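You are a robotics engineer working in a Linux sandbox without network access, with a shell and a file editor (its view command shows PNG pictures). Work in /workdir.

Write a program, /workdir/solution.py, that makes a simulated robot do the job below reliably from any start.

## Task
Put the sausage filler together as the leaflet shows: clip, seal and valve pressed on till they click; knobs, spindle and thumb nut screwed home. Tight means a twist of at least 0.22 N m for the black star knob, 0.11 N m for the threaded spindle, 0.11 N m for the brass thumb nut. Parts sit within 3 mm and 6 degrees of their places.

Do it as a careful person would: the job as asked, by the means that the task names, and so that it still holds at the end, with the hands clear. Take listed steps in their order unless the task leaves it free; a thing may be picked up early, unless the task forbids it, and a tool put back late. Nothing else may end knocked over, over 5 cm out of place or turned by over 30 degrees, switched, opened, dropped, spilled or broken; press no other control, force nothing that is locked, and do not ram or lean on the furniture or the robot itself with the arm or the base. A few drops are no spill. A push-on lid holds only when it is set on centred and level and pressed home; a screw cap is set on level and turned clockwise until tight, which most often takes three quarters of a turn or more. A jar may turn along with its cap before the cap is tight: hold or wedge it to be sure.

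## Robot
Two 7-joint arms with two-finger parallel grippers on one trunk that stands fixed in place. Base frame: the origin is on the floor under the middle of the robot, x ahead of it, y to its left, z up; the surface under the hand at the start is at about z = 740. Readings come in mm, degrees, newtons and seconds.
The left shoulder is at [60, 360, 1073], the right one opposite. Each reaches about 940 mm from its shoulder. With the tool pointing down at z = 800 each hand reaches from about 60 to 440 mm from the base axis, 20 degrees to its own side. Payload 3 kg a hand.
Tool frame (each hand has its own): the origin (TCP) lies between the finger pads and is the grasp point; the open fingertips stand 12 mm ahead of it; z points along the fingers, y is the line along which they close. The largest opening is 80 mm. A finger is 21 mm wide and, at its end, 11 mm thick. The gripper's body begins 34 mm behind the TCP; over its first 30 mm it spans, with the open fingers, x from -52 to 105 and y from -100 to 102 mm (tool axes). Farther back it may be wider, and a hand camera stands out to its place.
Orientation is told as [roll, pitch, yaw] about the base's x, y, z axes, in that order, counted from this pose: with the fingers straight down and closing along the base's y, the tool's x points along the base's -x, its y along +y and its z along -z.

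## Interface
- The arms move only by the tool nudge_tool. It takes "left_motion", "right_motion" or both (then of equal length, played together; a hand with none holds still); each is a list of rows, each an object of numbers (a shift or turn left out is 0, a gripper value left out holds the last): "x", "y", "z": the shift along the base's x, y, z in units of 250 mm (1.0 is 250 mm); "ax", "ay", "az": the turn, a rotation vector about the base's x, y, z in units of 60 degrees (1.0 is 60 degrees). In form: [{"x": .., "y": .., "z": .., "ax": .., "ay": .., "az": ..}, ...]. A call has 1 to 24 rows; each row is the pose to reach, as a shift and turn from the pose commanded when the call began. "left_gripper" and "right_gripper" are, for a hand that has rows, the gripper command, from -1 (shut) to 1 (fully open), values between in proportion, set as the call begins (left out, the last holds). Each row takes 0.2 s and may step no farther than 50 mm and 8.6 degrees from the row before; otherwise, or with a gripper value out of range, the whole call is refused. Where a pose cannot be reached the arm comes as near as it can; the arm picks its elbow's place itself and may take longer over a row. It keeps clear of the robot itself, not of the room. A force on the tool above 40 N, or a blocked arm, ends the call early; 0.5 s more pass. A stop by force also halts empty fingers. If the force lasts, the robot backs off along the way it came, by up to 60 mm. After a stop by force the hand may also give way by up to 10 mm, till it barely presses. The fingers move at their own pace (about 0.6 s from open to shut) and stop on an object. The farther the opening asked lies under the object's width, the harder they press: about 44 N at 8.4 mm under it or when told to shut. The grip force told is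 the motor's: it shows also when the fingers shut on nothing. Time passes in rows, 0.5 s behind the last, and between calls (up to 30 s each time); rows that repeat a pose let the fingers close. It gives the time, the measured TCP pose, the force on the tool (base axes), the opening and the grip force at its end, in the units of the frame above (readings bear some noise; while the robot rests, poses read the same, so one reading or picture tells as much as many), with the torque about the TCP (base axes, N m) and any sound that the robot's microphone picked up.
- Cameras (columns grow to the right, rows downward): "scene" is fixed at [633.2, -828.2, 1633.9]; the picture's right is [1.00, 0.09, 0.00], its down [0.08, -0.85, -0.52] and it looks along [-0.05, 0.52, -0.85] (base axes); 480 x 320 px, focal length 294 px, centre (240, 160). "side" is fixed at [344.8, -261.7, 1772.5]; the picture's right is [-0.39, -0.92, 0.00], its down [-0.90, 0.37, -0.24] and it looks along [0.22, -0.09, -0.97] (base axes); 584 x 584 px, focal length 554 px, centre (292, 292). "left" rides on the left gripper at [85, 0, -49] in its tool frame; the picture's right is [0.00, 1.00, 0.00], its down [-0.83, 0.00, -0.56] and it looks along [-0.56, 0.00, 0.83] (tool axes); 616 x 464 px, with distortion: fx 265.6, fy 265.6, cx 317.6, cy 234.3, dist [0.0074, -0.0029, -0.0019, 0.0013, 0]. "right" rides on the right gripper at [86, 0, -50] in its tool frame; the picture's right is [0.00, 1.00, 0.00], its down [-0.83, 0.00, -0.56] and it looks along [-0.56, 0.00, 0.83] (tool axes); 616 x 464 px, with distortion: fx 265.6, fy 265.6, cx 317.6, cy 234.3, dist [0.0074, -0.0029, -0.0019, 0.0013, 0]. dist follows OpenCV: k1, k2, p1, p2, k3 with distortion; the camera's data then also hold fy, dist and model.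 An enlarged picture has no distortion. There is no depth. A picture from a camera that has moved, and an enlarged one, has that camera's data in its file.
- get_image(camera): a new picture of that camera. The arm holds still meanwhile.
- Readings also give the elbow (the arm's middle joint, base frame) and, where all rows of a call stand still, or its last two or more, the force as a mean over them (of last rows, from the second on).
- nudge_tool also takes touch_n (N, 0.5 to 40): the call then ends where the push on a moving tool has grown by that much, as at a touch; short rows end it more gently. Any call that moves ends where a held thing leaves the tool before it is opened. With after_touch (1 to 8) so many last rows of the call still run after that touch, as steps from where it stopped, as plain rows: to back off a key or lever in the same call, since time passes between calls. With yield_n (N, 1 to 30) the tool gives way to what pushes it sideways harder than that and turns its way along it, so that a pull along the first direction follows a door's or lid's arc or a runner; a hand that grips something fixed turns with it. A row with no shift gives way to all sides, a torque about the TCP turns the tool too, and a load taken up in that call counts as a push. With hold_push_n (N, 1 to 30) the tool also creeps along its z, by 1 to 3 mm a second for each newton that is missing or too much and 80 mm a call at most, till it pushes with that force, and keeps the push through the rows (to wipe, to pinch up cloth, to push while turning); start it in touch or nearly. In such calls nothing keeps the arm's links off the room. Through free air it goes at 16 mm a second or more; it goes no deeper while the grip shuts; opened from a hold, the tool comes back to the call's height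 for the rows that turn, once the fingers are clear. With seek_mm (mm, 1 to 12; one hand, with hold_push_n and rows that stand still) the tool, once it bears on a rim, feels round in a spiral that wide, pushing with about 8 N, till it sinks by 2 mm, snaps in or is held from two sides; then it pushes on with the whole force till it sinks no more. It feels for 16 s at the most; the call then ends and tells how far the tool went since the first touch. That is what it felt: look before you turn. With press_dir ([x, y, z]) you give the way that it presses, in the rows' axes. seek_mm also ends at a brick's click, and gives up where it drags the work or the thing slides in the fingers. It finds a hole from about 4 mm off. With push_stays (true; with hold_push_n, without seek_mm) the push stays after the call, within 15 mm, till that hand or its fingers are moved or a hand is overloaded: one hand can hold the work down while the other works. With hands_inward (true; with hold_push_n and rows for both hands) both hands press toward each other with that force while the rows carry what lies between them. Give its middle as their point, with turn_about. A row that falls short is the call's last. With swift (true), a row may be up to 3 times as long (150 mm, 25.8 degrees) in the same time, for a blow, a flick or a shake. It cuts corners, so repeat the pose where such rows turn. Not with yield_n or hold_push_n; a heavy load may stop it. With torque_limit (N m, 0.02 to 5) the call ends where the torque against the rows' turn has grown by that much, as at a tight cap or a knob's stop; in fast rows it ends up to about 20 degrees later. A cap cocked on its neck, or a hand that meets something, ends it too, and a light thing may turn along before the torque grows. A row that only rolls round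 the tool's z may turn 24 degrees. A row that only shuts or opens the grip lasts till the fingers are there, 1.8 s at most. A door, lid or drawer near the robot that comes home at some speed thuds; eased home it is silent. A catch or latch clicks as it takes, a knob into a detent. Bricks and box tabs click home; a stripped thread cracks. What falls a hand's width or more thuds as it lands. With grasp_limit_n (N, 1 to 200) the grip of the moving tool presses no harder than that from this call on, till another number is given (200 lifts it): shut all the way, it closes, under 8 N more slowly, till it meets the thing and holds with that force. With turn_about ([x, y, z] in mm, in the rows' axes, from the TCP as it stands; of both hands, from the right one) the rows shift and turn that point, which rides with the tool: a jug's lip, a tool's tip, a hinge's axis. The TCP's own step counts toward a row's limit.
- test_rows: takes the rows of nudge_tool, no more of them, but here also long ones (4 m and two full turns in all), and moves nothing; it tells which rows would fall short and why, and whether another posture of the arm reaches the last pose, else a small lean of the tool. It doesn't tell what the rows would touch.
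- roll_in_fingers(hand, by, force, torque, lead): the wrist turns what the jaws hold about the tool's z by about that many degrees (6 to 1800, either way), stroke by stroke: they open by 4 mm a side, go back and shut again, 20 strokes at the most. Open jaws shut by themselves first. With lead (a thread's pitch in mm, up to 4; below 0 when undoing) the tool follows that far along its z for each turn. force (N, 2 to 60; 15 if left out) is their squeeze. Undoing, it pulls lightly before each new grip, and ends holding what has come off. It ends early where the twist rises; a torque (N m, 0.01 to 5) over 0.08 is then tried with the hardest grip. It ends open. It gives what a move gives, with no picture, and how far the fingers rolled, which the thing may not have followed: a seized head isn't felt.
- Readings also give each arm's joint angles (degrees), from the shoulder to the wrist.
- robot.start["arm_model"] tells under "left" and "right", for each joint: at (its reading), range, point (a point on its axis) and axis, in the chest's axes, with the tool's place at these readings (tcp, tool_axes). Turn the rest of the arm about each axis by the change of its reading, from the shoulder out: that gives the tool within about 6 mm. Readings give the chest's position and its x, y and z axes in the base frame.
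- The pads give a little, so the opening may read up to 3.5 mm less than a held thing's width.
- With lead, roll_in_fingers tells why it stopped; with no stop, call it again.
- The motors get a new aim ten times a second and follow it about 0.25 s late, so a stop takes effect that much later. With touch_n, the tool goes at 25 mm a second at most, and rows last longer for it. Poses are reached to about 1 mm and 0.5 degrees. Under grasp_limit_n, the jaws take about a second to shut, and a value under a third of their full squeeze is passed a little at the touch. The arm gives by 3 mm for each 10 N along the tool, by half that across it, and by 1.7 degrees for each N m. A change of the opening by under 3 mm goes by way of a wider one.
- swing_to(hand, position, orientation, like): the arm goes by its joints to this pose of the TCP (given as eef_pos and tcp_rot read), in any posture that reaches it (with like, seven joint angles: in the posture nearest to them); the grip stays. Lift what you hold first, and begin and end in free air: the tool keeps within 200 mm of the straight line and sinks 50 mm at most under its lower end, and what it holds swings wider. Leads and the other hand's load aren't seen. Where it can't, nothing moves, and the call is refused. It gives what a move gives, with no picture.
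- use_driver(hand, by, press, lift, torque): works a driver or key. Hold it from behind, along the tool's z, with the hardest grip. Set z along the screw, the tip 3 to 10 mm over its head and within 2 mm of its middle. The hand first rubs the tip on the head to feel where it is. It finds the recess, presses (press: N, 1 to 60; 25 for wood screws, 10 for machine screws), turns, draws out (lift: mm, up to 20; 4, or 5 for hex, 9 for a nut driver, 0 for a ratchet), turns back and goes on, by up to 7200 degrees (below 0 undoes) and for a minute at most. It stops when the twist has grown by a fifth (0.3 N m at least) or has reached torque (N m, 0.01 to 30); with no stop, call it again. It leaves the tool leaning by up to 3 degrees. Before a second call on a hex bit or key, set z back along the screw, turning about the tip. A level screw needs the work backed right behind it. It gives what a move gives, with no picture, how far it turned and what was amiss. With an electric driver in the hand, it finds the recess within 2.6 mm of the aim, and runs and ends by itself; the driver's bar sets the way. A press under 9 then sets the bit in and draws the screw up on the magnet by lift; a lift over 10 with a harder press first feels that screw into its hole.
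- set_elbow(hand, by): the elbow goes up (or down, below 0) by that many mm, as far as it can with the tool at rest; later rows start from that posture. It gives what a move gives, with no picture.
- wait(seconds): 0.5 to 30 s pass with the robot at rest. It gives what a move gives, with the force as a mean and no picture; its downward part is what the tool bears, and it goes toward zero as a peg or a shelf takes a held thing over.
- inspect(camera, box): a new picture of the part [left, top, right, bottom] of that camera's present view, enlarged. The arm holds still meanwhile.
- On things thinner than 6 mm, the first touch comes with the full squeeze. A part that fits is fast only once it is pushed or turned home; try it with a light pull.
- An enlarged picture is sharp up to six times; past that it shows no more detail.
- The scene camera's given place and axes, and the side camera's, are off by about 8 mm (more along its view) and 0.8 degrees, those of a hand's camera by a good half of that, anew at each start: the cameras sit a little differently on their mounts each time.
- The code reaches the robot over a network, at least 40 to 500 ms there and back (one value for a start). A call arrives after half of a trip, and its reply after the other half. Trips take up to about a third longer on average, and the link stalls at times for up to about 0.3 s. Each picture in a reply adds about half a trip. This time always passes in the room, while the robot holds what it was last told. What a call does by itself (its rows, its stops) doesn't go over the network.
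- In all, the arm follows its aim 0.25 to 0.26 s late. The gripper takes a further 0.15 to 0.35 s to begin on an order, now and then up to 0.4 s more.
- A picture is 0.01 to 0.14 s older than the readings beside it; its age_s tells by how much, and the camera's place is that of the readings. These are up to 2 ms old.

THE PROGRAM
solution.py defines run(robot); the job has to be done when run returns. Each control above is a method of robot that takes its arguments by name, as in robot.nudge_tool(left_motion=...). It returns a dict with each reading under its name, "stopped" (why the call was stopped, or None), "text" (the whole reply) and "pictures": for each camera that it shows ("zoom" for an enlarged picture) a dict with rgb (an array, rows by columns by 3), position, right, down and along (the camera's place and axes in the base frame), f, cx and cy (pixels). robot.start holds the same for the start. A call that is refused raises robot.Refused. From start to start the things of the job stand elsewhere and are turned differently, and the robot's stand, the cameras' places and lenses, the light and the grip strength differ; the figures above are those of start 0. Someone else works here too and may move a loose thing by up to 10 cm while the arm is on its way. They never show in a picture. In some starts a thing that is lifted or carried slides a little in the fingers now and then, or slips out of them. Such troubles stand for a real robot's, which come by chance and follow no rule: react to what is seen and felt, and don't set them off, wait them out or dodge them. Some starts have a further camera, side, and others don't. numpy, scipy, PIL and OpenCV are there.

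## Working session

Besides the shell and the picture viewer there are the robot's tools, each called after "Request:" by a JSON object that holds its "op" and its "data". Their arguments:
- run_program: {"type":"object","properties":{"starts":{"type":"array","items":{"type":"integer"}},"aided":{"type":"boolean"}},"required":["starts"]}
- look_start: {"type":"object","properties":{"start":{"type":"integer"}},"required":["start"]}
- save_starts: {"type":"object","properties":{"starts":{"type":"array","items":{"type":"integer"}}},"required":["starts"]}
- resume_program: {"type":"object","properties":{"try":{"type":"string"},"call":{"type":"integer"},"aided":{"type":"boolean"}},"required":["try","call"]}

Start 0 reads:
time: 0.0
left_eef_pos: [481.3, -63.5, 1048.4]
left_tcp_rot: [0.0, 0.0, 0.1]
left_contact_force: [-0.7, -0.4, 1.1]
left_torque: [-0.02, -0.02, -0.01]
left_width: 80.0
left_finger_force: 0.1
left_joint angles: [40.2, 9.5, 5.2, 109.9, -1.0, 60.6, 45.8]
left_elbow: [159.7, 267.2, 1372.8]
right_eef_pos: [410.7, -531.1, 1012.2]
right_tcp_rot: [0.0, 0.1, 0.0]
right_contact_force: [-0.1, 0.4, -0.5]
right_torque: [0.01, 0.02, 0.01]
right_width: 79.9
right_finger_force: 0.0
right_joint angles: [-28.1, -23.1, 2.0, 152.1, 1.1, 51.0, -27.0]
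right_elbow: [20.7, -333.0, 1393.4]
chest position: [-0.5, -0.6, 1072.5]
chest axes: [[1.0, 0.0004, 0.0], [-0.0004, 1.0, 0.0], [0.0, 0.0, 1.0]]
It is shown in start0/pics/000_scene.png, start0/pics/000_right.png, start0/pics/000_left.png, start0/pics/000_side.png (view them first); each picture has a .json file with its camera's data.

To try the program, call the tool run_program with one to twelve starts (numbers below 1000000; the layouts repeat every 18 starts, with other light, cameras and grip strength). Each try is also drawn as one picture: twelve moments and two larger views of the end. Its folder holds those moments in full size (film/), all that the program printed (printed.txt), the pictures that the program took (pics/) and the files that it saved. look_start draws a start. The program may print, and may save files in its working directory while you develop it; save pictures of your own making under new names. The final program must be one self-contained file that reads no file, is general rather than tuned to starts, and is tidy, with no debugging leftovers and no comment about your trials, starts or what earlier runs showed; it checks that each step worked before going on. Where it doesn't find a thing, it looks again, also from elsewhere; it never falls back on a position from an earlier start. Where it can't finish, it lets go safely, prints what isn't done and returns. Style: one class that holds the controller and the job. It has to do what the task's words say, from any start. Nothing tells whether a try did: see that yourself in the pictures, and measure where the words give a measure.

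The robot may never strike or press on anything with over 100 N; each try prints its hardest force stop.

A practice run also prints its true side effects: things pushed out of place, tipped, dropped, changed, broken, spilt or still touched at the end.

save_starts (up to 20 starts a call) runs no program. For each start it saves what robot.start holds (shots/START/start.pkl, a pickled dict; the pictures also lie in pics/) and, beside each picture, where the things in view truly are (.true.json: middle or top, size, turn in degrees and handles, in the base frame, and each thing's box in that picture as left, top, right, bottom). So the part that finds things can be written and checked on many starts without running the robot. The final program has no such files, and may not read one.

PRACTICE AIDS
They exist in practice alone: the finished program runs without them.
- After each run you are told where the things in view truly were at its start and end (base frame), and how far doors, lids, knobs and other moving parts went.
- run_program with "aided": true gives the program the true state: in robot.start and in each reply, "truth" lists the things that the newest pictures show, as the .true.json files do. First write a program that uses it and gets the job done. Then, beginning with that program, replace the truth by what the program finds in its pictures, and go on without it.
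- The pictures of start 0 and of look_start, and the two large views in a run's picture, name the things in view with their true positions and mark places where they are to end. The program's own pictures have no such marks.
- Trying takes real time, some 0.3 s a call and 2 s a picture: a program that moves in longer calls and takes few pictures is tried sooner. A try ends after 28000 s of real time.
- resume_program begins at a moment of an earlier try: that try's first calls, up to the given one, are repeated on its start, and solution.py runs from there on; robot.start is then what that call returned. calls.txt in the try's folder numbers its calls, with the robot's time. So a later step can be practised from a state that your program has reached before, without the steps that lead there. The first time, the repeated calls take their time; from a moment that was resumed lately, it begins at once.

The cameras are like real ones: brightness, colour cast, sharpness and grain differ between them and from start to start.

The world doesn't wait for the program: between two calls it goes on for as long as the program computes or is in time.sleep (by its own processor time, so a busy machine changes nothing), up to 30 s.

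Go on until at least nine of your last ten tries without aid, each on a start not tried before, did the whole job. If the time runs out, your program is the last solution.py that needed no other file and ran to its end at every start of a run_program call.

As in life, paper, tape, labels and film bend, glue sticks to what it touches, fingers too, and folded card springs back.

```bash
cd /workdir; ls -laR . | head -50; cat start0/pics/*.json; nproc; free -g; python3 -V
```

```text
.:
total 16
drwxr-xr-x  4 agent agent 4096 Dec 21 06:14 .
drwxr-xr-x 22 root  root  4096 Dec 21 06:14 ..
drwxr-xr-x  2 agent agent 4096 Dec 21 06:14 pics
drwxr-xr-x  3 agent agent 4096 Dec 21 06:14 start0

./pics:
total 8
drwxr-xr-x 2 agent agent 4096 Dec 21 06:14 .
drwxr-xr-x 4 agent agent 4096 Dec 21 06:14 ..

./start0:
total 12
drwxr-xr-x 3 agent agent 4096 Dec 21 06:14 .
drwxr-xr-x 4 agent agent 4096 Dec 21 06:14 ..
drwxr-xr-x 2 agent agent 4096 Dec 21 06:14 pics

./start0/pics:
total 1416
drwxr-xr-x 2 agent agent   4096 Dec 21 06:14 .
drwxr-xr-x 3 agent agent   4096 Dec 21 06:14 ..
-rw-r--r-- 1 agent agent    272 Jan  1  1970 000_left.json
-rw-r--r-- 1 agent agent 374249 Jan  1  1970 000_left.png
-rw-r--r-- 1 agent agent    270 Jan  1  1970 000_right.json
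-rw-r--r-- 1 agent agent 344998 Jan  1  1970 000_right.png
-rw-r--r-- 1 agent agent    196 Jan  1  1970 000_scene.json
-rw-r--r-- 1 agent agent 243611 Jan  1  1970 000_scene.png
-rw-r--r-- 1 agent agent    196 Jan  1  1970 000_side.json
-rw-r--r-- 1 agent agent 454224 Jan  1  1970 000_side.png
{"position": [396.4, -61.1, 1097.3], "right": [-0.0003, 1.0, -0.0005], "down": [0.8272, 0.0005, 0.562], "along": [0.562, -0.0003, -0.8272], "f": 265.6, "cx": 317.6, "cy": 234.3, "fy": 265.6, "dist": [0.0074, -0.0029, -0.0019, 0.0013, 0], "model": "radial", "age_s": 0.036}{"position": [323.7, -531.3, 1061.1], "right": [0.0, 1.0, 0.0018], "down": [0.8269, -0.0011, 0.5624], "along": [0.5624, 0.0015, -0.8269], "f": 265.6, "cx": 317.6, "cy": 234.3, "fy": 265.6, "dist": [0.0074, -0.0029, -0.0019, 0.0013, 0], "model": "radial", "age_s": 0.028}{"position": [633.2, -828.2, 1633.9], "right": [0.9959, 0.0899, 0.0], "down": [0.0768, -0.8501, -0.5209], "along": [-0.0468, 0.5188, -0.8536], "f": 294.4, "cx": 240.0, "cy": 160.0, "age_s": 0.063}{"position": [344.8, -261.7, 1772.5], "right": [-0.385, -0.9229, 0.0], "down": [-0.8961, 0.3738, -0.2394], "along": [0.2209, -0.0922, -0.9709], "f": 554.1, "cx": 292.0, "cy": 292.0, "age_s": 0.09}2
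               total        used        free      shared  buff/cache   available
Mem:               3           0           3           0           0           3
Swap:              0           0           0
Python 3.13.15
```

View /workdir/start0/pics/000_scene.png

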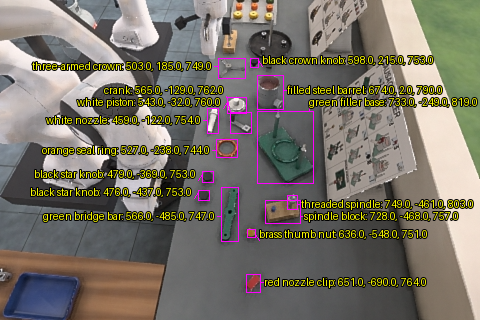

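View /workdir/start0/pics/000_right.png

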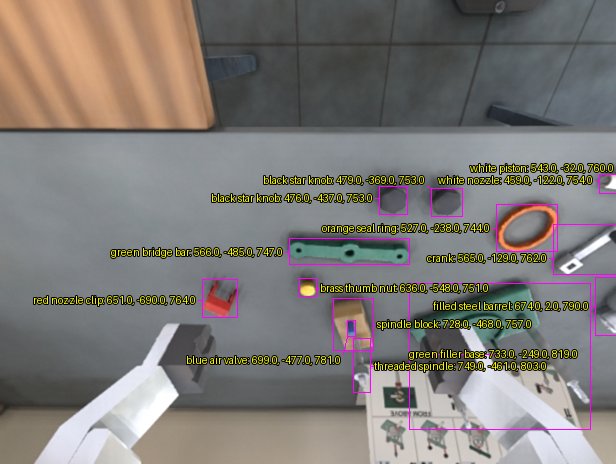

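View /workdir/start0/pics/000_left.png

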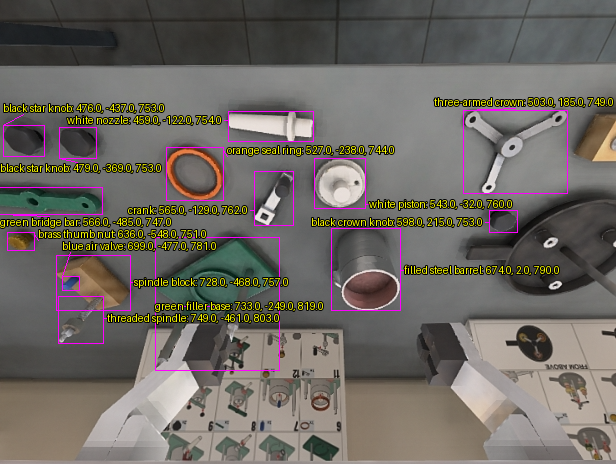

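View /workdir/start0/pics/000_side.png

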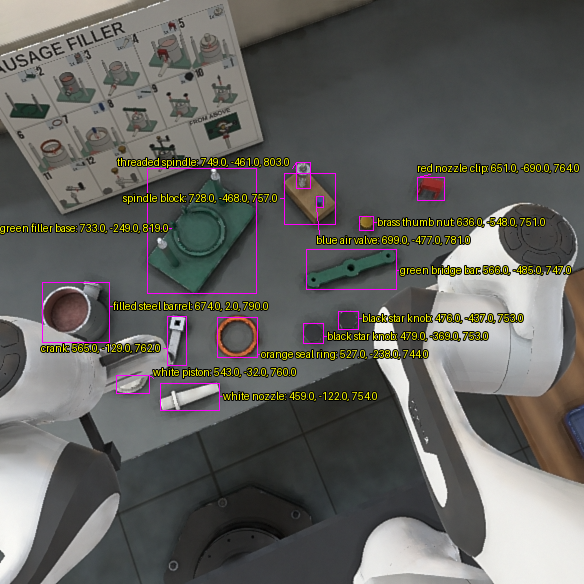

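Request:
{"op": "save_starts", "data": {"starts": [0,1,2,3,4,5,6,7,8,9,10,11,12,13,14,15,16,17]}}

```text
shots/0: start.pkl, pics/000_scene.true.json, pics/000_right.true.json, pics/000_left.true.json, pics/000_side.true.json
shots/1: start.pkl, pics/000_scene.true.json, pics/000_right.true.json, pics/000_left.true.json, pics/000_side.true.json
shots/2: start.pkl, pics/000_scene.true.json, pics/000_right.true.json, pics/000_left.true.json, pics/000_side.true.json
shots/3: start.pkl, pics/000_scene.true.json, pics/000_right.true.json, pics/000_left.true.json, pics/000_side.true.json
shots/4: start.pkl, pics/000_scene.true.json, pics/000_right.true.json, pics/000_left.true.json, pics/000_side.true.json
shots/5: start.pkl, pics/000_scene.true.json, pics/000_right.true.json, pics/000_left.true.json, pics/000_side.true.json
shots/6: start.pkl, pics/000_scene.true.json, pics/000_right.true.json, pics/000_left.true.json, pics/000_side.true.json
shots/7: start.pkl, pics/000_scene.true.json, pics/000_right.true.json, pics/000_left.true.json, pics/000_side.true.json
shots/8: start.pkl, pics/000_scene.true.json, pics/000_right.true.json, pics/000_left.true.json, pics/000_side.true.json
shots/9: start.pkl, pics/000_scene.true.json, pics/000_right.true.json, pics/000_left.true.json, pics/000_side.true.json
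shots/10: start.pkl, pics/000_scene.true.json, pics/000_right.true.json, pics/000_left.true.json, pics/000_side.true.json
shots/11: start.pkl, pics/000_scene.true.json, pics/000_right.true.json, pics/000_left.true.json, pics/000_side.true.json
shots/12: start.pkl, pics/000_scene.true.json, pics/000_right.true.json, pics/000_left.true.json, pics/000_side.true.json
shots/13: start.pkl, pics/000_scene.true.json, pics/000_right.true.json, pics/000_left.true.json, pics/000_side.true.json
shots/14: start.pkl, pics/000_scene.true.json, pics/000_right.true.json, pics/000_left.true.json, pics/000_side.true.json
shots/15: start.pkl, pics/000_scene.true.json, pics/000_right.true.json, pics/000_left.true.json, pics/000_side.true.json
shots/16: start.pkl, pics/000_scene.true.json, pics/000_right.true.json, pics/000_left.true.json, pics/000_side.true.json
shots/17: start.pkl, pics/000_scene.true.json, pics/000_right.true.json, pics/000_left.true.json, pics/000_side.true.json
```

```bash
cd /workdir; ls -R shots | head -40; cat shots/0/pics/*side.true.json; python3 -c "
import pickle
d=pickle.load(open('shots/0/start.pkl','rb'))
for k,v in d.items():
    if k=='pictures': print(k,{c:{kk:(vv if kk!='rgb' else vv.shape) for kk,vv in p.items()} for c,p in v.items()})
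    else: print(k,v)
"; pip list 2>/dev/null
```

```text
shots:
0
1
10
11
12
13
14
15
16
17
2
3
4
5
6
7
8
9

shots/0:
pics
start.pkl

shots/0/pics:
000_left.json
000_left.png
000_left.true.json
000_right.json
000_right.png
000_right.true.json
000_scene.json
000_scene.png
000_scene.true.json
000_side.json
000_side.png
000_side.true.json

shots/1:
pics
{"time_s": 0.0, "things": [{"name": "green filler base", "centre": [733.0, -249.0, 819.0], "size": [200.0, 113.0, 158.0], "yaw": 123.0, "tilt": 0, "foot_top_z": [740.0, 898.0], "box": [147, 168, 256, 293]}, {"name": "filled steel barrel", "centre": [674.0, 2.0, 790.0], "size": [80.0, 106.0, 100.0], "yaw": 55.0, "tilt": 0, "foot_top_z": [740.0, 840.0], "box": [42, 282, 109, 342]}, {"name": "white nozzle", "centre": [459.0, -122.0, 754.0], "size": [33.0, 33.0, 103.0], "yaw": 86.0, "tilt": 97, "foot_top_z": [731.0, 776.0], "box": [160, 383, 219, 410]}, {"name": "white piston", "centre": [543.0, -32.0, 760.0], "size": [73.0, 73.0, 40.0], "yaw": 107.0, "tilt": 0, "foot_top_z": [740.0, 780.0], "box": [116, 375, 149, 393]}, {"name": "green bridge bar", "centre": [566.0, -485.0, 747.0], "size": [176.0, 33.0, 14.0], "yaw": -94.0, "tilt": 0, "foot_top_z": [740.0, 754.0], "box": [306, 249, 396, 289]}, {"name": "crank", "centre": [565.0, -129.0, 762.0], "size": [88.0, 24.0, 45.0], "yaw": 148.0, "tilt": 0, "foot_top_z": [740.0, 785.0], "box": [167, 316, 186, 365]}, {"name": "red nozzle clip", "centre": [651.0, -690.0, 764.0], "size": [38.0, 18.0, 48.0], "yaw": 53.0, "tilt": 0, "foot_top_z": [740.0, 788.0], "box": [417, 177, 444, 200]}, {"name": "orange seal ring", "centre": [527.0, -238.0, 744.0], "size": [73.0, 73.0, 9.0], "yaw": -3.0, "tilt": 0, "foot_top_z": [740.0, 749.0], "box": [217, 317, 257, 357]}, {"name": "blue air valve", "centre":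 [699.0, -477.0, 781.0], "size": [12.0, 12.0, 30.0], "yaw": -73.0, "tilt": 0, "foot_top_z": [766.0, 796.0], "box": [316, 196, 323, 207]}, {"name": "black star knob", "centre": [479.0, -369.0, 753.0], "size": [35.0, 35.0, 26.0], "yaw": 171.0, "tilt": 0, "foot_top_z": [740.0, 766.0], "box": [303, 323, 323, 343]}, {"name": "black star knob", "centre": [476.0, -437.0, 753.0], "size": [35.0, 35.0, 26.0], "yaw": 156.0, "tilt": 0, "foot_top_z": [740.0, 766.0], "box": [338, 311, 358, 329]}, {"name": "threaded spindle", "centre": [749.0, -461.0, 803.0], "size": [23.0, 23.0, 118.0], "yaw": -73.0, "tilt": 0, "foot_top_z": [744.0, 861.0], "box": [296, 162, 310, 188]}, {"name": "brass thumb nut", "centre": [636.0, -548.0, 751.0], "size": [25.0, 25.0, 22.0], "yaw": -14.0, "tilt": 0, "foot_top_z": [740.0, 762.0], "box": [359, 216, 373, 230]}, {"name": "three-armed crown", "centre": [503.0, 185.0, 749.0], "size": [126.0, 111.0, 18.0], "yaw": -90.0, "tilt": 0, "foot_top_z": [740.0, 758.0]}, {"name": "spindle block", "centre": [728.0, -468.0, 757.0], "size": [50.0, 96.0, 34.0], "yaw": -73.0, "tilt": 0, "foot_top_z": [740.0, 774.0], "box": [284, 173, 335, 224]}, {"name": "black crown knob", "centre": [598.0, 215.0, 753.0], "size": [33.0, 33.0, 26.0], "yaw": -90.0, "tilt": 0, "foot_top_z": [740.0, 766.0]}]}stopped None
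text time: 0.0
left_eef_pos: [481.3, -63.5, 1048.4]
left_tcp_rot: [0.0, 0.0, 0.1]
left_contact_force: [-0.7, -0.4, 1.1]
left_torque: [-0.02, -0.02, -0.01]
left_width: 80.0
left_finger_force: 0.1
left_joint angles: [40.2, 9.5, 5.2, 109.9, -1.0, 60.6, 45.8]
left_elbow: [159.7, 267.2, 1372.8]
right_eef_pos: [410.7, -531.1, 1012.2]
right_tcp_rot: [0.0, 0.1, 0.0]
right_contact_force: [-0.1, 0.4, -0.5]
right_torque: [0.01, 0.02, 0.01]
right_width: 79.9
right_finger_force: 0.0
right_joint angles: [-28.1, -23.1, 2.0, 152.1, 1.1, 51.0, -27.0]
right_elbow: [20.7, -333.0, 1393.4]
chest position: [-0.5, -0.6, 1072.5]
chest axes: [[1.0, 0.0004, 0.0], [-0.0004, 1.0, 0.0], [0.0, 0.0, 1.0]]
time 0.0
left_eef_pos [481.3, -63.5, 1048.4]
left_tcp_rot [0.0, 0.0, 0.1]
left_contact_force [-0.7, -0.4, 1.1]
left_torque [-0.02, -0.02, -0.01]
left_width 80.0
left_finger_force 0.1
left_joint angles [40.2, 9.5, 5.2, 109.9, -1.0, 60.6, 45.8]
left_elbow [159.7, 267.2, 1372.8]
right_eef_pos [410.7, -531.1, 1012.2]
right_tcp_rot [0.0, 0.1, 0.0]
right_contact_force [-0.1, 0.4, -0.5]
right_torque [0.01, 0.02, 0.01]
right_width 79.9
right_finger_force 0.0
right_joint angles [-28.1, -23.1, 2.0, 152.1, 1.1, 51.0, -27.0]
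right_elbow [20.7, -333.0, 1393.4]
chest position [-0.5, -0.6, 1072.5]
chest axes [[1.0, 0.0004, 0.0], [-0.0004, 1.0, 0.0], [0.0, 0.0, 1.0]]
pictures {'scene': {'position': array([ 633.2, -828.2, 1633.9]), 'right': array([0.9959, 0.0899, 0.    ]), 'down': array([ 0.0768, -0.8501, -0.5209]), 'along': array([-0.0468,  0.5188, -0.8536]), 'f': 294.4, 'cx': 240.0, 'cy': 160.0, 'age_s': 0.063, 'rgb': (320, 480, 3)}, 'right': {'position': array([ 323.7, -531.3, 1061.1]), 'right': array([0.    , 1.    , 0.0018]), 'down': array([ 0.8269, -0.0011,  0.5624]), 'along': array([ 0.5624,  0.0015, -0.8269]), 'f': 265.6, 'cx': 317.6, 'cy': 234.3, 'fy': 265.6, 'dist': array([ 0.0074, -0.0029, -0.0019,  0.0013,  0.    ]), 'model': 'radial', 'age_s': 0.028, 'rgb': (464, 616, 3)}, 'left': {'position': array([ 396.4,  -61.1, 1097.3]), 'right': array([-3.e-04,  1.e+00, -5.e-04]), 'down': array([8.272e-01, 5.000e-04, 5.620e-01]), 'along': array([ 5.620e-01, -3.000e-04, -8.272e-01]), 'f': 265.6, 'cx': 317.6, 'cy': 234.3, 'fy': 265.6, 'dist': array([ 0.0074, -0.0029, -0.0019,  0.0013,  0.    ]), 'model': 'radial', 'age_s': 0.036, 'rgb': (464, 616, 3)}, 'side': {'position': array([ 344.8, -261.7, 1772.5]), 'right': array([-0.385 , -0.9229,  0.    ]), 'down': array([-0.8961,  0.3738, -0.2394]), 'along': array([ 0.2209, -0.0922, -0.9709]), 'f': 554.1, 'cx': 292.0, 'cy': 292.0, 'age_s': 0.09, 'rgb': (584, 584, 3)}}
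```

```bash
cd /workdir; cat > dump.py <<'E'
import json,glob,pickle,sys
for s in range(18):
    T={}
    for f in sorted(glob.glob(f'shots/{s}/pics/*.true.json')):
        for t in json.load(open(f))['things']:
            T[(t['name'],tuple(t['centre']))]=t
    d=pickle.load(open(f'shots/{s}/start.pkl','rb'))
    print('---',s,list(d['pictures']),d['left_eef_pos'],d['right_eef_pos'],d['chest position'])
    print('; '.join(f"{t['name'].split()[-1]} {[int(x) for x in t['centre']]} {int(t['yaw'])}"+(f" t{t['tilt']}" if t['tilt'] else '') for k,t in sorted(T.items())))
E
python3 dump.py; python3 -c "
import pickle
d=pickle.load(open('shots/0/start.pkl','rb'));print(d.keys());print(d.get('arm_model'))"; python3 -c "
import cv2,scipy,numpy;print(cv2.__version__,scipy.__version__,numpy.__version__)
import importlib
for m in ['matplotlib','torch','sklearn','numba','skimage','mujoco']:
    try: importlib.import_module(m);print(m,'ok')
    except Exception as e: print(m,'no')
"; which gcc cc g++
```

```text
--- 0 ['scene', 'right', 'left', 'side'] [481.3, -63.5, 1048.4] [410.7, -531.1, 1012.2] [-0.5, -0.6, 1072.5]
knob [598, 215, 753] -90; knob [476, -437, 753] 156; knob [479, -369, 753] 171; valve [699, -477, 781] -73; nut [636, -548, 751] -14; crank [565, -129, 762] 148; barrel [674, 2, 790] 55; bar [566, -485, 747] -94; base [733, -249, 819] 123; ring [527, -238, 744] -3; clip [651, -690, 764] 53; block [728, -468, 757] -73; spindle [749, -461, 803] -73; crown [503, 185, 749] -90; nozzle [459, -122, 754] 86 t97; piston [543, -32, 760] 107
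--- 1 ['scene', 'right', 'left', 'side'] [554.2, -8.0, 996.5] [328.7, -418.2, 1088.8] [0.3, 0.7, 1072.9]
knob [548, 265, 753] -90; knob [431, -401, 753] 155; knob [768, -433, 753] -156; valve [559, -390, 781] -67; nut [567, -524, 751] -103; crank [511, -166, 762] -69; barrel [652, -5, 790] 91; bar [702, -555, 747] 34; base [653, -188, 819] -90; ring [668, 155, 744] 148; clip [533, -286, 764] -115; leaflet [872, -146, 873] -86; spindle [607, -370, 803] -67; crown [453, 235, 749] -90; nozzle [438, -302, 754] 113 t97; piston [464, -33, 760] -129
--- 2 ['scene', 'right', 'left', 'side'] [631.3, -38.0, 1080.0] [416.5, -459.8, 1073.6] [-1.2, 0.2, 1072.4]
knob [641, -592, 753] 145; knob [709, -394, 753] 158; valve [816, -390, 781] -100; nut [810, -496, 751] -141; crank [512, -293, 762] -104; barrel [547, 134, 790] 124; bar [615, -445, 747] -104; base [768, -214, 819] 6; ring [618, -38, 744] -31; clip [600, -208, 764] -31; leaflet [1003, -93, 873] -95; spindle [867, -399, 803] -100; nozzle [509, -75, 754] 60 t97; piston [788, 48, 760] 144
--- 3 ['scene', 'right', 'left', 'side'] [613.9, 114.5, 1073.5] [586.3, -275.7, 1051.2] [0.4, 0.1, 1072.6]
knob [548, 315, 753] -90; knob [477, -121, 753] 94; knob [628, -315, 753] -177; valve [592, -394, 781] -103; nut [664, -238, 751] -7; crank [673, -483, 762] 168; barrel [516, -242, 790] 128; bar [449, -462, 747] 174; base [671, 47, 819] -104; ring [467, 37, 744] 48; clip [499, -353, 764] 170; leaflet [905, -199, 873] -82; block [621, -400, 757] -103; spindle [643, -405, 803] -103; nozzle [397, -234, 754] 90 t97; piston [422, 152, 760] -160
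--- 4 ['scene', 'right', 'left', 'side'] [478.6, 75.0, 1034.7] [545.6, -356.8, 1074.2] [1.0, 0.5, 1073.1]
knob [498, 315, 753] -90; knob [426, -73, 753] -1; knob [518, -53, 753] -99; valve [522, -314, 781] -108; nut [405, -256, 751] -111; crank [598, -562, 762] -27; barrel [626, 86, 790] -161; bar [378, -417, 747] -114; base [655, -135, 819] -92; ring [460, 133, 744] 25; clip [719, -333, 764] 108; block [551, -324, 757] -108; spindle [572, -330, 803] -108; crown [403, 285, 749] -90; nozzle [480, -177, 754] 98 t97; piston [357, 84, 760] -1
--- 5 ['scene', 'right', 'left', 'side'] [480.6, 57.1, 1023.6] [504.1, -380.6, 991.6] [0.0, -0.0, 1073.0]
knob [598, 315, 753] -90; knob [475, -605, 753] -19; knob [520, -178, 753] -6; valve [747, -316, 781] -77; nut [500, -406, 751] -6; crank [596, -294, 762] 89; barrel [766, 104, 790] 92; bar [714, -533, 747] -81; base [725, -126, 819] 84; ring [558, -15, 744] 16; clip [687, -317, 764] 5; block [776, -309, 757] -77; spindle [798, -304, 803] -77; crown [503, 285, 749] -90; nozzle [435, -149, 754] 88 t97; piston [580, 132, 760] -86
--- 6 ['scene', 'right', 'left', 'side'] [518.8, 127.1, 1087.0] [437.2, -384.2, 990.5] [0.0, -0.1, 1073.9]
knob [498, 315, 753] -90; knob [400, -501, 753] -98; knob [513, -103, 753] -56; valve [568, -430, 781] -86; nut [406, -414, 751] -75; crank [386, -310, 762] 34; barrel [616, -43, 790] 160; bar [661, -554, 747] -137; base [608, -280, 819] -18; ring [468, 151, 744] -160; clip [511, -9, 764] -91; block [598, -428, 757] -86; spindle [620, -427, 803] -86; crown [403, 285, 749] -90; nozzle [404, -184, 754] 81 t97; piston [701, 205, 760] -172
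--- 7 ['scene', 'right', 'left', 'side'] [483.4, -33.9, 1097.9] [392.1, -465.0, 996.4] [0.2, -0.0, 1072.8]
knob [399, -507, 753] 161; knob [570, -328, 753] -69; valve [644, -441, 781] -104; nut [394, -309, 751] -32; crank [604, -63, 762] -106; barrel [703, 25, 790] 4; bar [492, -372, 747] -74; base [675, -225, 819] -90; ring [460, -27, 744] -10; clip [524, -220, 764] -41; block [673, -448, 757] -104; spindle [694, -454, 803] -104; crown [453, 235, 749] -90; nozzle [421, -156, 754] 110 t97; piston [502, 88, 760] 149
--- 8 ['scene', 'right', 'left', 'side'] [569.4, -14.8, 1077.3] [389.9, -546.2, 1019.2] [0.3, -1.6, 1073.0]
knob [498, 115, 753] -90; knob [420, -493, 753] -11; knob [555, -778, 753] -93; valve [616, -592, 781] -98; nut [428, -593, 751] 46; crank [627, -505, 762] 94; barrel [671, -116, 790] 179; bar [474, -644, 747] -179; base [532, -328, 819] 176; ring [518, -166, 744] 2; clip [478, -468, 764] 92; block [646, -597, 757] -98; spindle [667, -600, 803] -98; crown [403, 85, 749] -90; nozzle [355, -307, 754] 100 t97; piston [590, 4, 760] 123
--- 9 ['scene', 'right', 'left', 'side'] [408.8, 41.7, 1085.1] [495.4, -331.7, 1053.5] [0.6, -0.8, 1073.3]
knob [500, -340, 753] 178; knob [670, -530, 753] 74; valve [720, -461, 781] -91; nut [581, -515, 751] -112; crank [581, -431, 762] 159; barrel [830, 97, 790] 14; bar [719, -347, 747] 172; base [762, -161, 819] -92; ring [614, -211, 744] 103; clip [702, -3, 764] 50; block [750, -461, 757] -91; spindle [772, -462, 803] -91; crown [553, 285, 749] -90; nozzle [510, -240, 754] 98 t97; piston [597, 164, 760] -94
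--- 10 ['scene', 'right', 'left', 'side'] [631.6, -23.6, 1031.0] [427.5, -471.4, 992.2] [-0.6, -0.6, 1073.6]
knob [448, 265, 753] -90; knob [346, -586, 753] 131; knob [411, -189, 753] -24; valve [614, -390, 781] -120; nut [453, -242, 751] -8; crank [411, -400, 762] 35; barrel [619, -3, 790] 70; bar [608, -538, 747] 161; base [581, -138, 819] -3; ring [339, 9, 744] 157; clip [533, -252, 764] 31; leaflet [826, -176, 873] -92; block [640, -405, 757] -120; spindle [659, -416, 803] -120; nozzle [341, -226, 754] 81 t97; piston [479, 136, 760] 173
--- 11 ['scene', 'right', 'left', 'side'] [584.4, 15.6, 990.1] [394.6, -345.3, 1075.1] [0.0, 1.0, 1073.4]
knob [498, 315, 753] -90; knob [427, -49, 753] -2; knob [641, -361, 753] -7; valve [685, -438, 781] -96; nut [487, -123, 751] 67; crank [426, -280, 762] 7; barrel [651, 127, 790] 110; bar [640, -609, 747] 86; base [606, -230, 819] -2; ring [521, 98, 744] -81; clip [403, -216, 764] -139; leaflet [879, -171, 873] -89; spindle [737, -443, 803] -96; crown [403, 285, 749] -90; nozzle [334, -132, 754] 89 t97; piston [559, -25, 760] -84
--- 12 ['scene', 'right', 'left', 'side'] [577.1, 55.1, 994.4] [430.1, -415.6, 1083.9] [0.1, -0.5, 1074.0]
knob [448, 315, 753] -90; knob [276, -38, 753] -174; knob [626, -401, 753] -43; valve [457, -403, 781] -102; nut [473, -200, 751] 58; crank [408, -530, 762] -130; barrel [490, 100, 790] -31; bar [399, -251, 747] -80; base [595, -169, 819] -98; ring [458, -86, 744] 165; clip [294, -275, 764] -32; leaflet [801, -222, 873] -86; block [486, -409, 757] -102; spindle [508, -414, 803] -102; nozzle [350, -89, 754] 85 t97; piston [334, 91, 760] -109
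--- 13 ['scene', 'right', 'left', 'side'] [531.7, 133.5, 1060.8] [517.6, -349.8, 996.4] [1.2, 0.5, 1073.2]
knob [598, 315, 753] -90; knob [647, -297, 753] -26; knob [792, -327, 753] 38; valve [708, -435, 781] -76; nut [582, -169, 751] -3; crank [508, -445, 762] -130; barrel [706, 52, 790] -85; bar [643, -539, 747] -4; base [727, -133, 819] -114; ring [539, 11, 744] -60; clip [503, -337, 764] -42; block [737, -427, 757] -76; spindle [758, -422, 803] -76; crown [503, 285, 749] -90; nozzle [526, -112, 754] 87 t97; piston [475, 131, 760] -67
--- 14 ['scene', 'right', 'left', 'side'] [482.7, -52.1, 1027.3] [434.8, -487.9, 1008.5] [0.9, 0.6, 1073.1]
knob [514, -355, 753] -39; knob [518, -559, 753] 29; valve [689, -422, 781] -92; nut [725, -524, 751] -131; crank [592, -15, 762] 62; barrel [719, 72, 790] 150; bar [693, -321, 747] 159; base [712, -148, 819] 92; ring [484, 5, 744] 111; clip [610, -423, 764] 64; block [719, -423, 757] -92; spindle [741, -424, 803] -92; crown [503, 285, 749] -90; nozzle [573, -148, 754] 63 t97; piston [527, 146, 760] -177
--- 15 ['scene', 'right', 'left', 'side'] [688.6, 35.7, 1015.8] [439.5, -408.1, 995.3] [0.5, -0.4, 1072.5]
knob [598, 315, 753] -90; knob [473, -532, 753] 140; knob [756, -316, 753] -53; valve [691, -460, 781] -80; nut [630, -359, 751] 52; crank [497, -244, 762] 86; barrel [729, 60, 790] -146; bar [617, -488, 747] 97; base [679, -178, 819] 2; ring [499, -76, 744] -67; clip [437, 60, 764] -19; block [720, -455, 757] -80; spindle [742, -451, 803] -80; crown [503, 285, 749] -90; nozzle [438, -213, 754] 95 t97; piston [520, 95, 760] -87
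--- 16 ['scene', 'right', 'left', 'side'] [406.4, 60.5, 1072.6] [516.5, -436.2, 1054.9] [0.7, -0.5, 1072.8]
knob [573, -455, 753] 19; knob [599, -385, 753] -147; valve [843, -476, 781] -61; nut [667, -117, 751] -154; crank [549, -542, 762] -80; barrel [837, -61, 790] 104; bar [666, -409, 747] -90; base [822, -309, 819] 21; ring [644, 27, 744] 145; clip [775, -179, 764] 24; spindle [888, -450, 803] -61; crown [603, 285, 749] -90; nozzle [584, -214, 754] 99 t97; piston [683, 147, 760] 90
--- 17 ['scene', 'right', 'left', 'side'] [407.8, 40.9, 1054.6] [388.9, -338.3, 1051.3] [0.1, 0.2, 1073.2]
knob [519, -442, 753] -112; knob [645, -611, 753] 29; valve [594, -467, 781] -86; nut [678, -93, 751] 53; crank [479, -241, 762] -153; barrel [716, 66, 790] -65; bar [594, -288, 747] -91; base [732, -251, 819] -115; ring [574, -35, 744] 127; clip [443, -359, 764] -163; block [624, -465, 757] -86; skewer [478, 405, 823] -90; spindle [645, -463, 803] -86; crown [503, 285, 749] -90; nozzle [457, -73, 754] 103 t97; piston [578, 132, 760] 122
dict_keys(['stopped', 'text', 'time', 'left_eef_pos', 'left_tcp_rot', 'left_contact_force', 'left_torque', 'left_width', 'left_finger_force', 'left_joint angles', 'left_elbow', 'right_eef_pos', 'right_tcp_rot', 'right_contact_force', 'right_torque', 'right_width', 'right_finger_force', 'right_joint angles', 'right_elbow', 'chest position', 'chest axes', 'pictures'])
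None
4.12.0 1.16.1 2.3.5
matplotlib no
torch no
sklearn no
numba no
skimage no
mujoco okwhich: no gcc in (/usr/local/sbin:/usr/local/bin:/usr/sbin:/usr/bin:/sbin:/bin)
which: no cc in (/usr/local/sbin:/usr/local/bin:/usr/sbin:/usr/bin:/sbin:/bin)
which: no g++ in (/usr/local/sbin:/usr/local/bin:/usr/sbin:/usr/bin:/sbin:/bin)
```

```bash
cd /workdir; python3 -c "
from PIL import Image
W=Image.new('RGB',(480*4,320*5))
for s in range(18):
    W.paste(Image.open(f'shots/{s}/pics/000_scene.png'),((s%4)*480,(s//4)*320))
W.save('m.png')"
```

```text
(no output)
```

View /workdir/m.png

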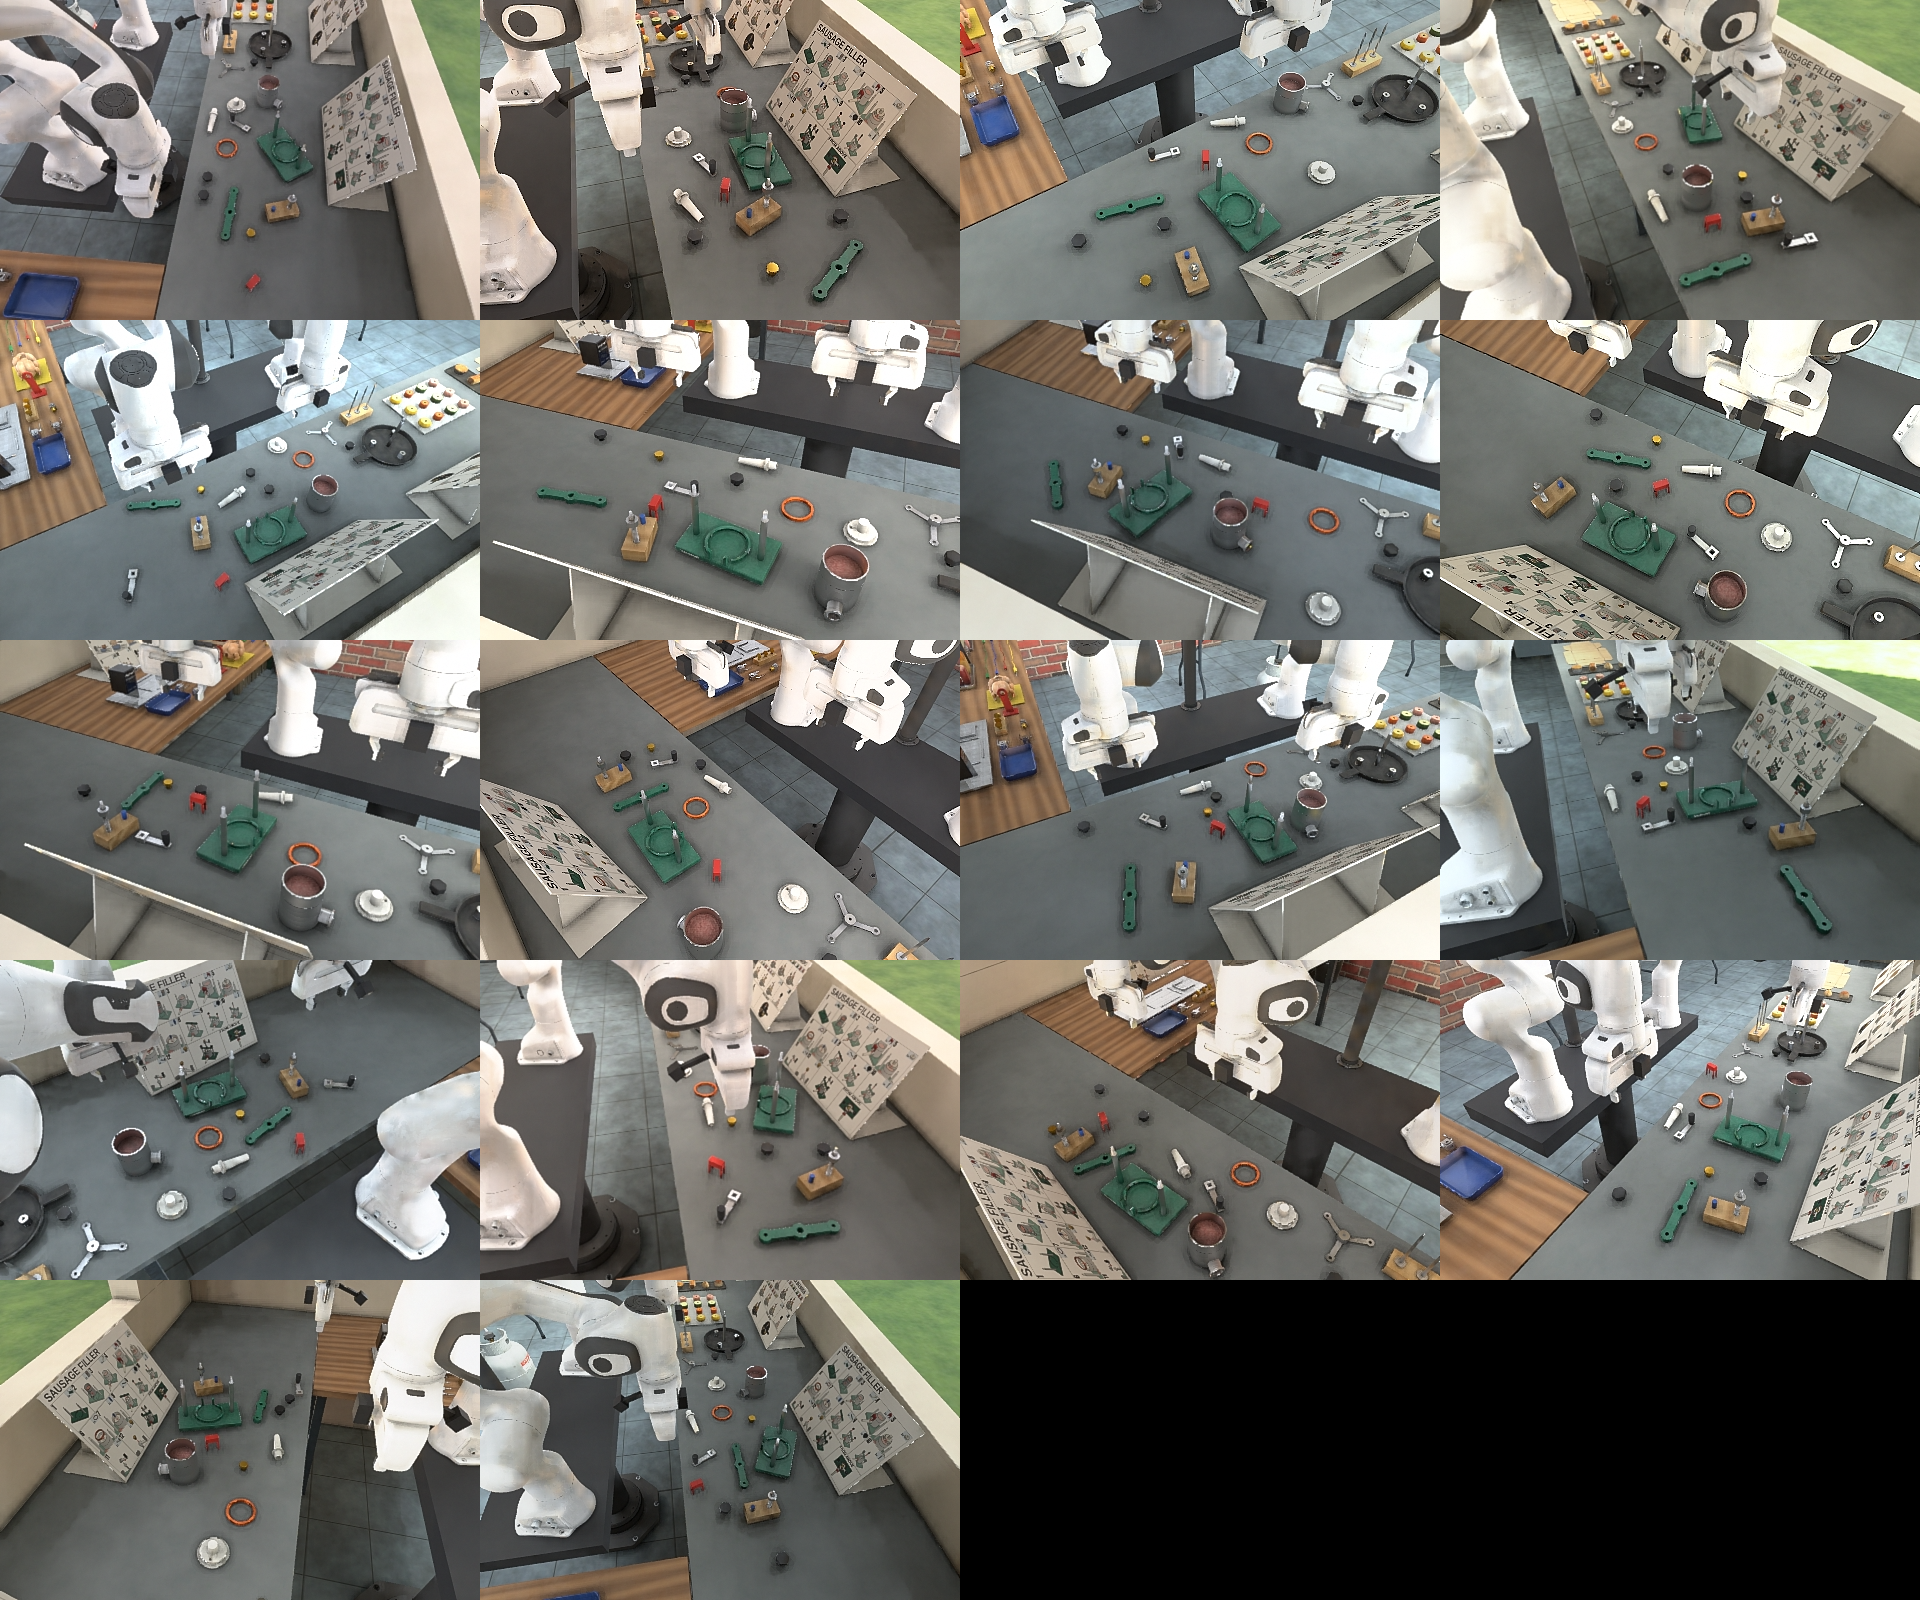

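```bash
cd /workdir; cat > solution.py <<'E'
import numpy as np, os, sys, pickle
from scipy.spatial.transform import Rotation as Rot
from PIL import Image
def run(robot):
    print(os.getcwd(), sys.path, os.listdir('.'), [m for m in dir(robot)])
    s=robot.start
    print(s.keys()); print(s.get('arm_model')); print(s.get('truth'))
    r=robot.inspect(camera='side',box=[0,0,270,235]); print(r['text'])
    r=robot.swing_to(hand='left',position=[560,100,1050],orientation=[0,0,0]); print(r['text'])
    r=robot.swing_to(hand='right',position=[700,-230,1010],orientation=[0,-30,0]); print(r['text'])
    r=robot.get_image(camera='right'); print(r['text'],{k:v for k,v in r['pictures']['right'].items() if k!='rgb'})
    r=robot.nudge_tool(right_motion=[{'x':0.01}]); print(r['text'],r.keys(),list(r['pictures']))
E
```

```text
(no output)
```

Request:
{"op": "run_program", "data": {"starts": [0], "aided": true}}

```text
start 0: the program ran to its end; ended at 7 s after 5 calls; force stops 0; side effects: none; picture: runs/002_start0/film.png
truly, at the start (base frame, mm): green filler base middle [733.0, -249.0, 819.0], turned 123.0 degrees; filled steel barrel middle [674.0, 2.0, 790.0], turned 55.0 degrees; white nozzle middle [459.0, -122.0, 754.0], turned 86.0 degrees; white piston middle [543.0, -32.0, 760.0], turned 107.0 degrees; green bridge bar middle [566.0, -485.0, 747.0], turned -94.0 degrees; crank middle [565.0, -129.0, 762.0], turned 148.0 degrees; red nozzle clip middle [651.0, -690.0, 764.0], turned 53.0 degrees; orange seal ring middle [527.0, -238.0, 744.0], turned -3.0 degrees; blue air valve middle [699.0, -477.0, 781.0], turned -73.0 degrees; black star knob middle [479.0, -369.0, 753.0], turned 171.0 degrees; black star knob middle [476.0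, -437.0, 753.0], turned 156.0 degrees; threaded spindle middle [749.0, -461.0, 803.0], turned -73.0 degrees; brass thumb nut middle [636.0, -548.0, 751.0], turned -14.0 degrees; three-armed crown middle [503.0, 185.0, 749.0], turned -90.0 degrees; spindle block middle [728.0, -468.0, 757.0], turned -73.0 degrees; black crown knob middle [598.0, 215.0, 753.0], turned -90.0 degrees
truly, at the end (base frame, mm): green filler base middle [733.0, -249.0, 819.0], turned 123.0 degrees; filled steel barrel middle [674.0, 2.0, 790.0], turned 55.0 degrees; white nozzle middle [459.0, -122.0, 754.0], turned 86.0 degrees; white piston middle [543.0, -32.0, 760.0], turned 107.0 degrees; green bridge bar middle [566.0, -485.0, 747.0], turned -94.0 degrees; crank middle [565.0, -129.0, 762.0], turned 148.0 degrees; red nozzle clip middle [651.0, -690.0, 764.0], turned 53.0 degrees; orange seal ring middle [527.0, -238.0, 744.0], turned -3.0 degrees; blue air valve middle [699.0, -477.0, 781.0], turned -73.0 degrees; black star knob middle [479.0, -369.0, 753.0], turned 171.0 degrees; black star knob middle [476.0, -437.0, 753.0], turned 156.0 degrees; threaded spindle middle [749.0, -461.0, 803.0], turned -73.0 degrees; brass thumb nut middle [636.0, -548.0, 751.0], turned -14.0 degrees; black crown knob middle [598.0, 215.0, 753.0], turned -90.0 degrees; three-armed crown middle [503.0, 185.0, 749.0], turned -90.0 degrees; sausage filler leaflet middle [975.0, -223.0, 873.0], turned -91.0 degrees
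ntact_force: [0.8, -0.1, -0.2]
right_torque: [0.02, -0.02, 0.02]
right_width: 79.9
right_finger_force: 0.0
right_joint angles: [-28.1, -23.1, 2.0, 152.1, 1.1, 51.0, -27.0]
right_elbow: [20.7, -333.0, 1393.4]
chest position: [-0.5, -0.7, 1072.5]
chest axes: [[1.0, 0.0001, 0.0], [-0.0001, 1.0, 0.0001], [0.0, -0.0001, 1.0]]
time: 5.3
left_eef_pos: [559.6, 98.4, 1050.1]
left_tcp_rot: [0.0, 0.0, 0.2]
left_contact_force: [-0.1, -0.1, -0.4]
left_torque: [0.02, -0.03, 0.01]
left_width: 80.0
left_finger_force: 0.1
left_joint angles: [29.4, 3.9, -1.8, 116.9, 0.1, 59.2, 27.5]
left_elbow: [153.6, 310.9, 1381.7]
right_eef_pos: [701.0, -229.6, 1010.6]
right_tcp_rot: [0.1, -29.7, -0.1]
right_contact_force: [-0.2, 0.2, 0.3]
right_torque: [-0.02, 0.01, 0.02]
right_width: 79.9
right_finger_force: 0.1
right_joint angles: [21.4, 12.4, -10.6, 123.0, -13.0, 15.9, 23.4]
right_elbow: [203.7, -322.7, 1366.5]
chest position: [-0.5, -0.6, 1072.5]
chest axes: [[1.0, 0.0, 0.0], [0.0, 1.0, 0.0], [0.0, 0.0, 1.0]]
taken {'position': array([ 600.7, -230.2, 1009.9]), 'right': array([3.7e-03, 1.0e+00, 1.0e-04]), 'down': array([ 0.4385, -0.0017,  0.8987]), 'along': array([ 0.8987, -0.0033, -0.4385]), 'f': 265.6, 'cx': 317.6, 'cy': 234.3, 'fy': 265.6, 'dist': array([ 0.0074, -0.0029, -0.0019,  0.0013,  0.    ]), 'model': 'radial', 'age_s': 0.031}
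time: 7.2
left_eef_pos: [559.6, 98.3, 1050.0]
left_tcp_rot: [0.0, 0.0, 0.1]
left_contact_force: [0.1, -0.7, 0.1]
left_torque: [-0.01, 0.05, 0.0]
left_width: 80.0
left_finger_force: 0.0
left_joint angles: [29.4, 3.9, -1.8, 116.9, 0.1, 59.2, 27.5]
left_elbow: [153.6, 310.9, 1381.7]
right_eef_pos: [701.1, -229.6, 1010.4]
right_tcp_rot: [0.1, -29.7, -0.1]
right_contact_force: [-0.1, -0.5, -0.1]
right_torque: [0.01, 0.0, 0.0]
right_width: 79.9
right_finger_force: 0.0
right_joint angles: [21.4, 12.7, -10.5, 122.5, -12.8, 16.1, 23.4]
right_elbow: [204.8, -320.0, 1361.3]
right joints allow a turn about the tool's z of: [150.0, -260.0]
chest position: [-0.5, -0.6, 1072.5]
chest axes: [[1.0, 0.0, 0.0], [0.0, 1.0, 0.0], [0.0, 0.0, 1.0]] dict_keys(['stopped', 'text', 'time', 'left_eef_pos', 'left_tcp_rot', 'left_contact_force', 'left_torque', 'left_width', 'left_finger_force', 'left_joint angles', 'left_elbow', 'right_eef_pos', 'right_tcp_rot', 'right_contact_force', 'right_torque', 'right_width', 'right_finger_force', 'right_joint angles', 'right_elbow', "right joints allow a turn about the tool's z of", 'chest position', 'chest axes', 'truth', 'pictures']) []
```

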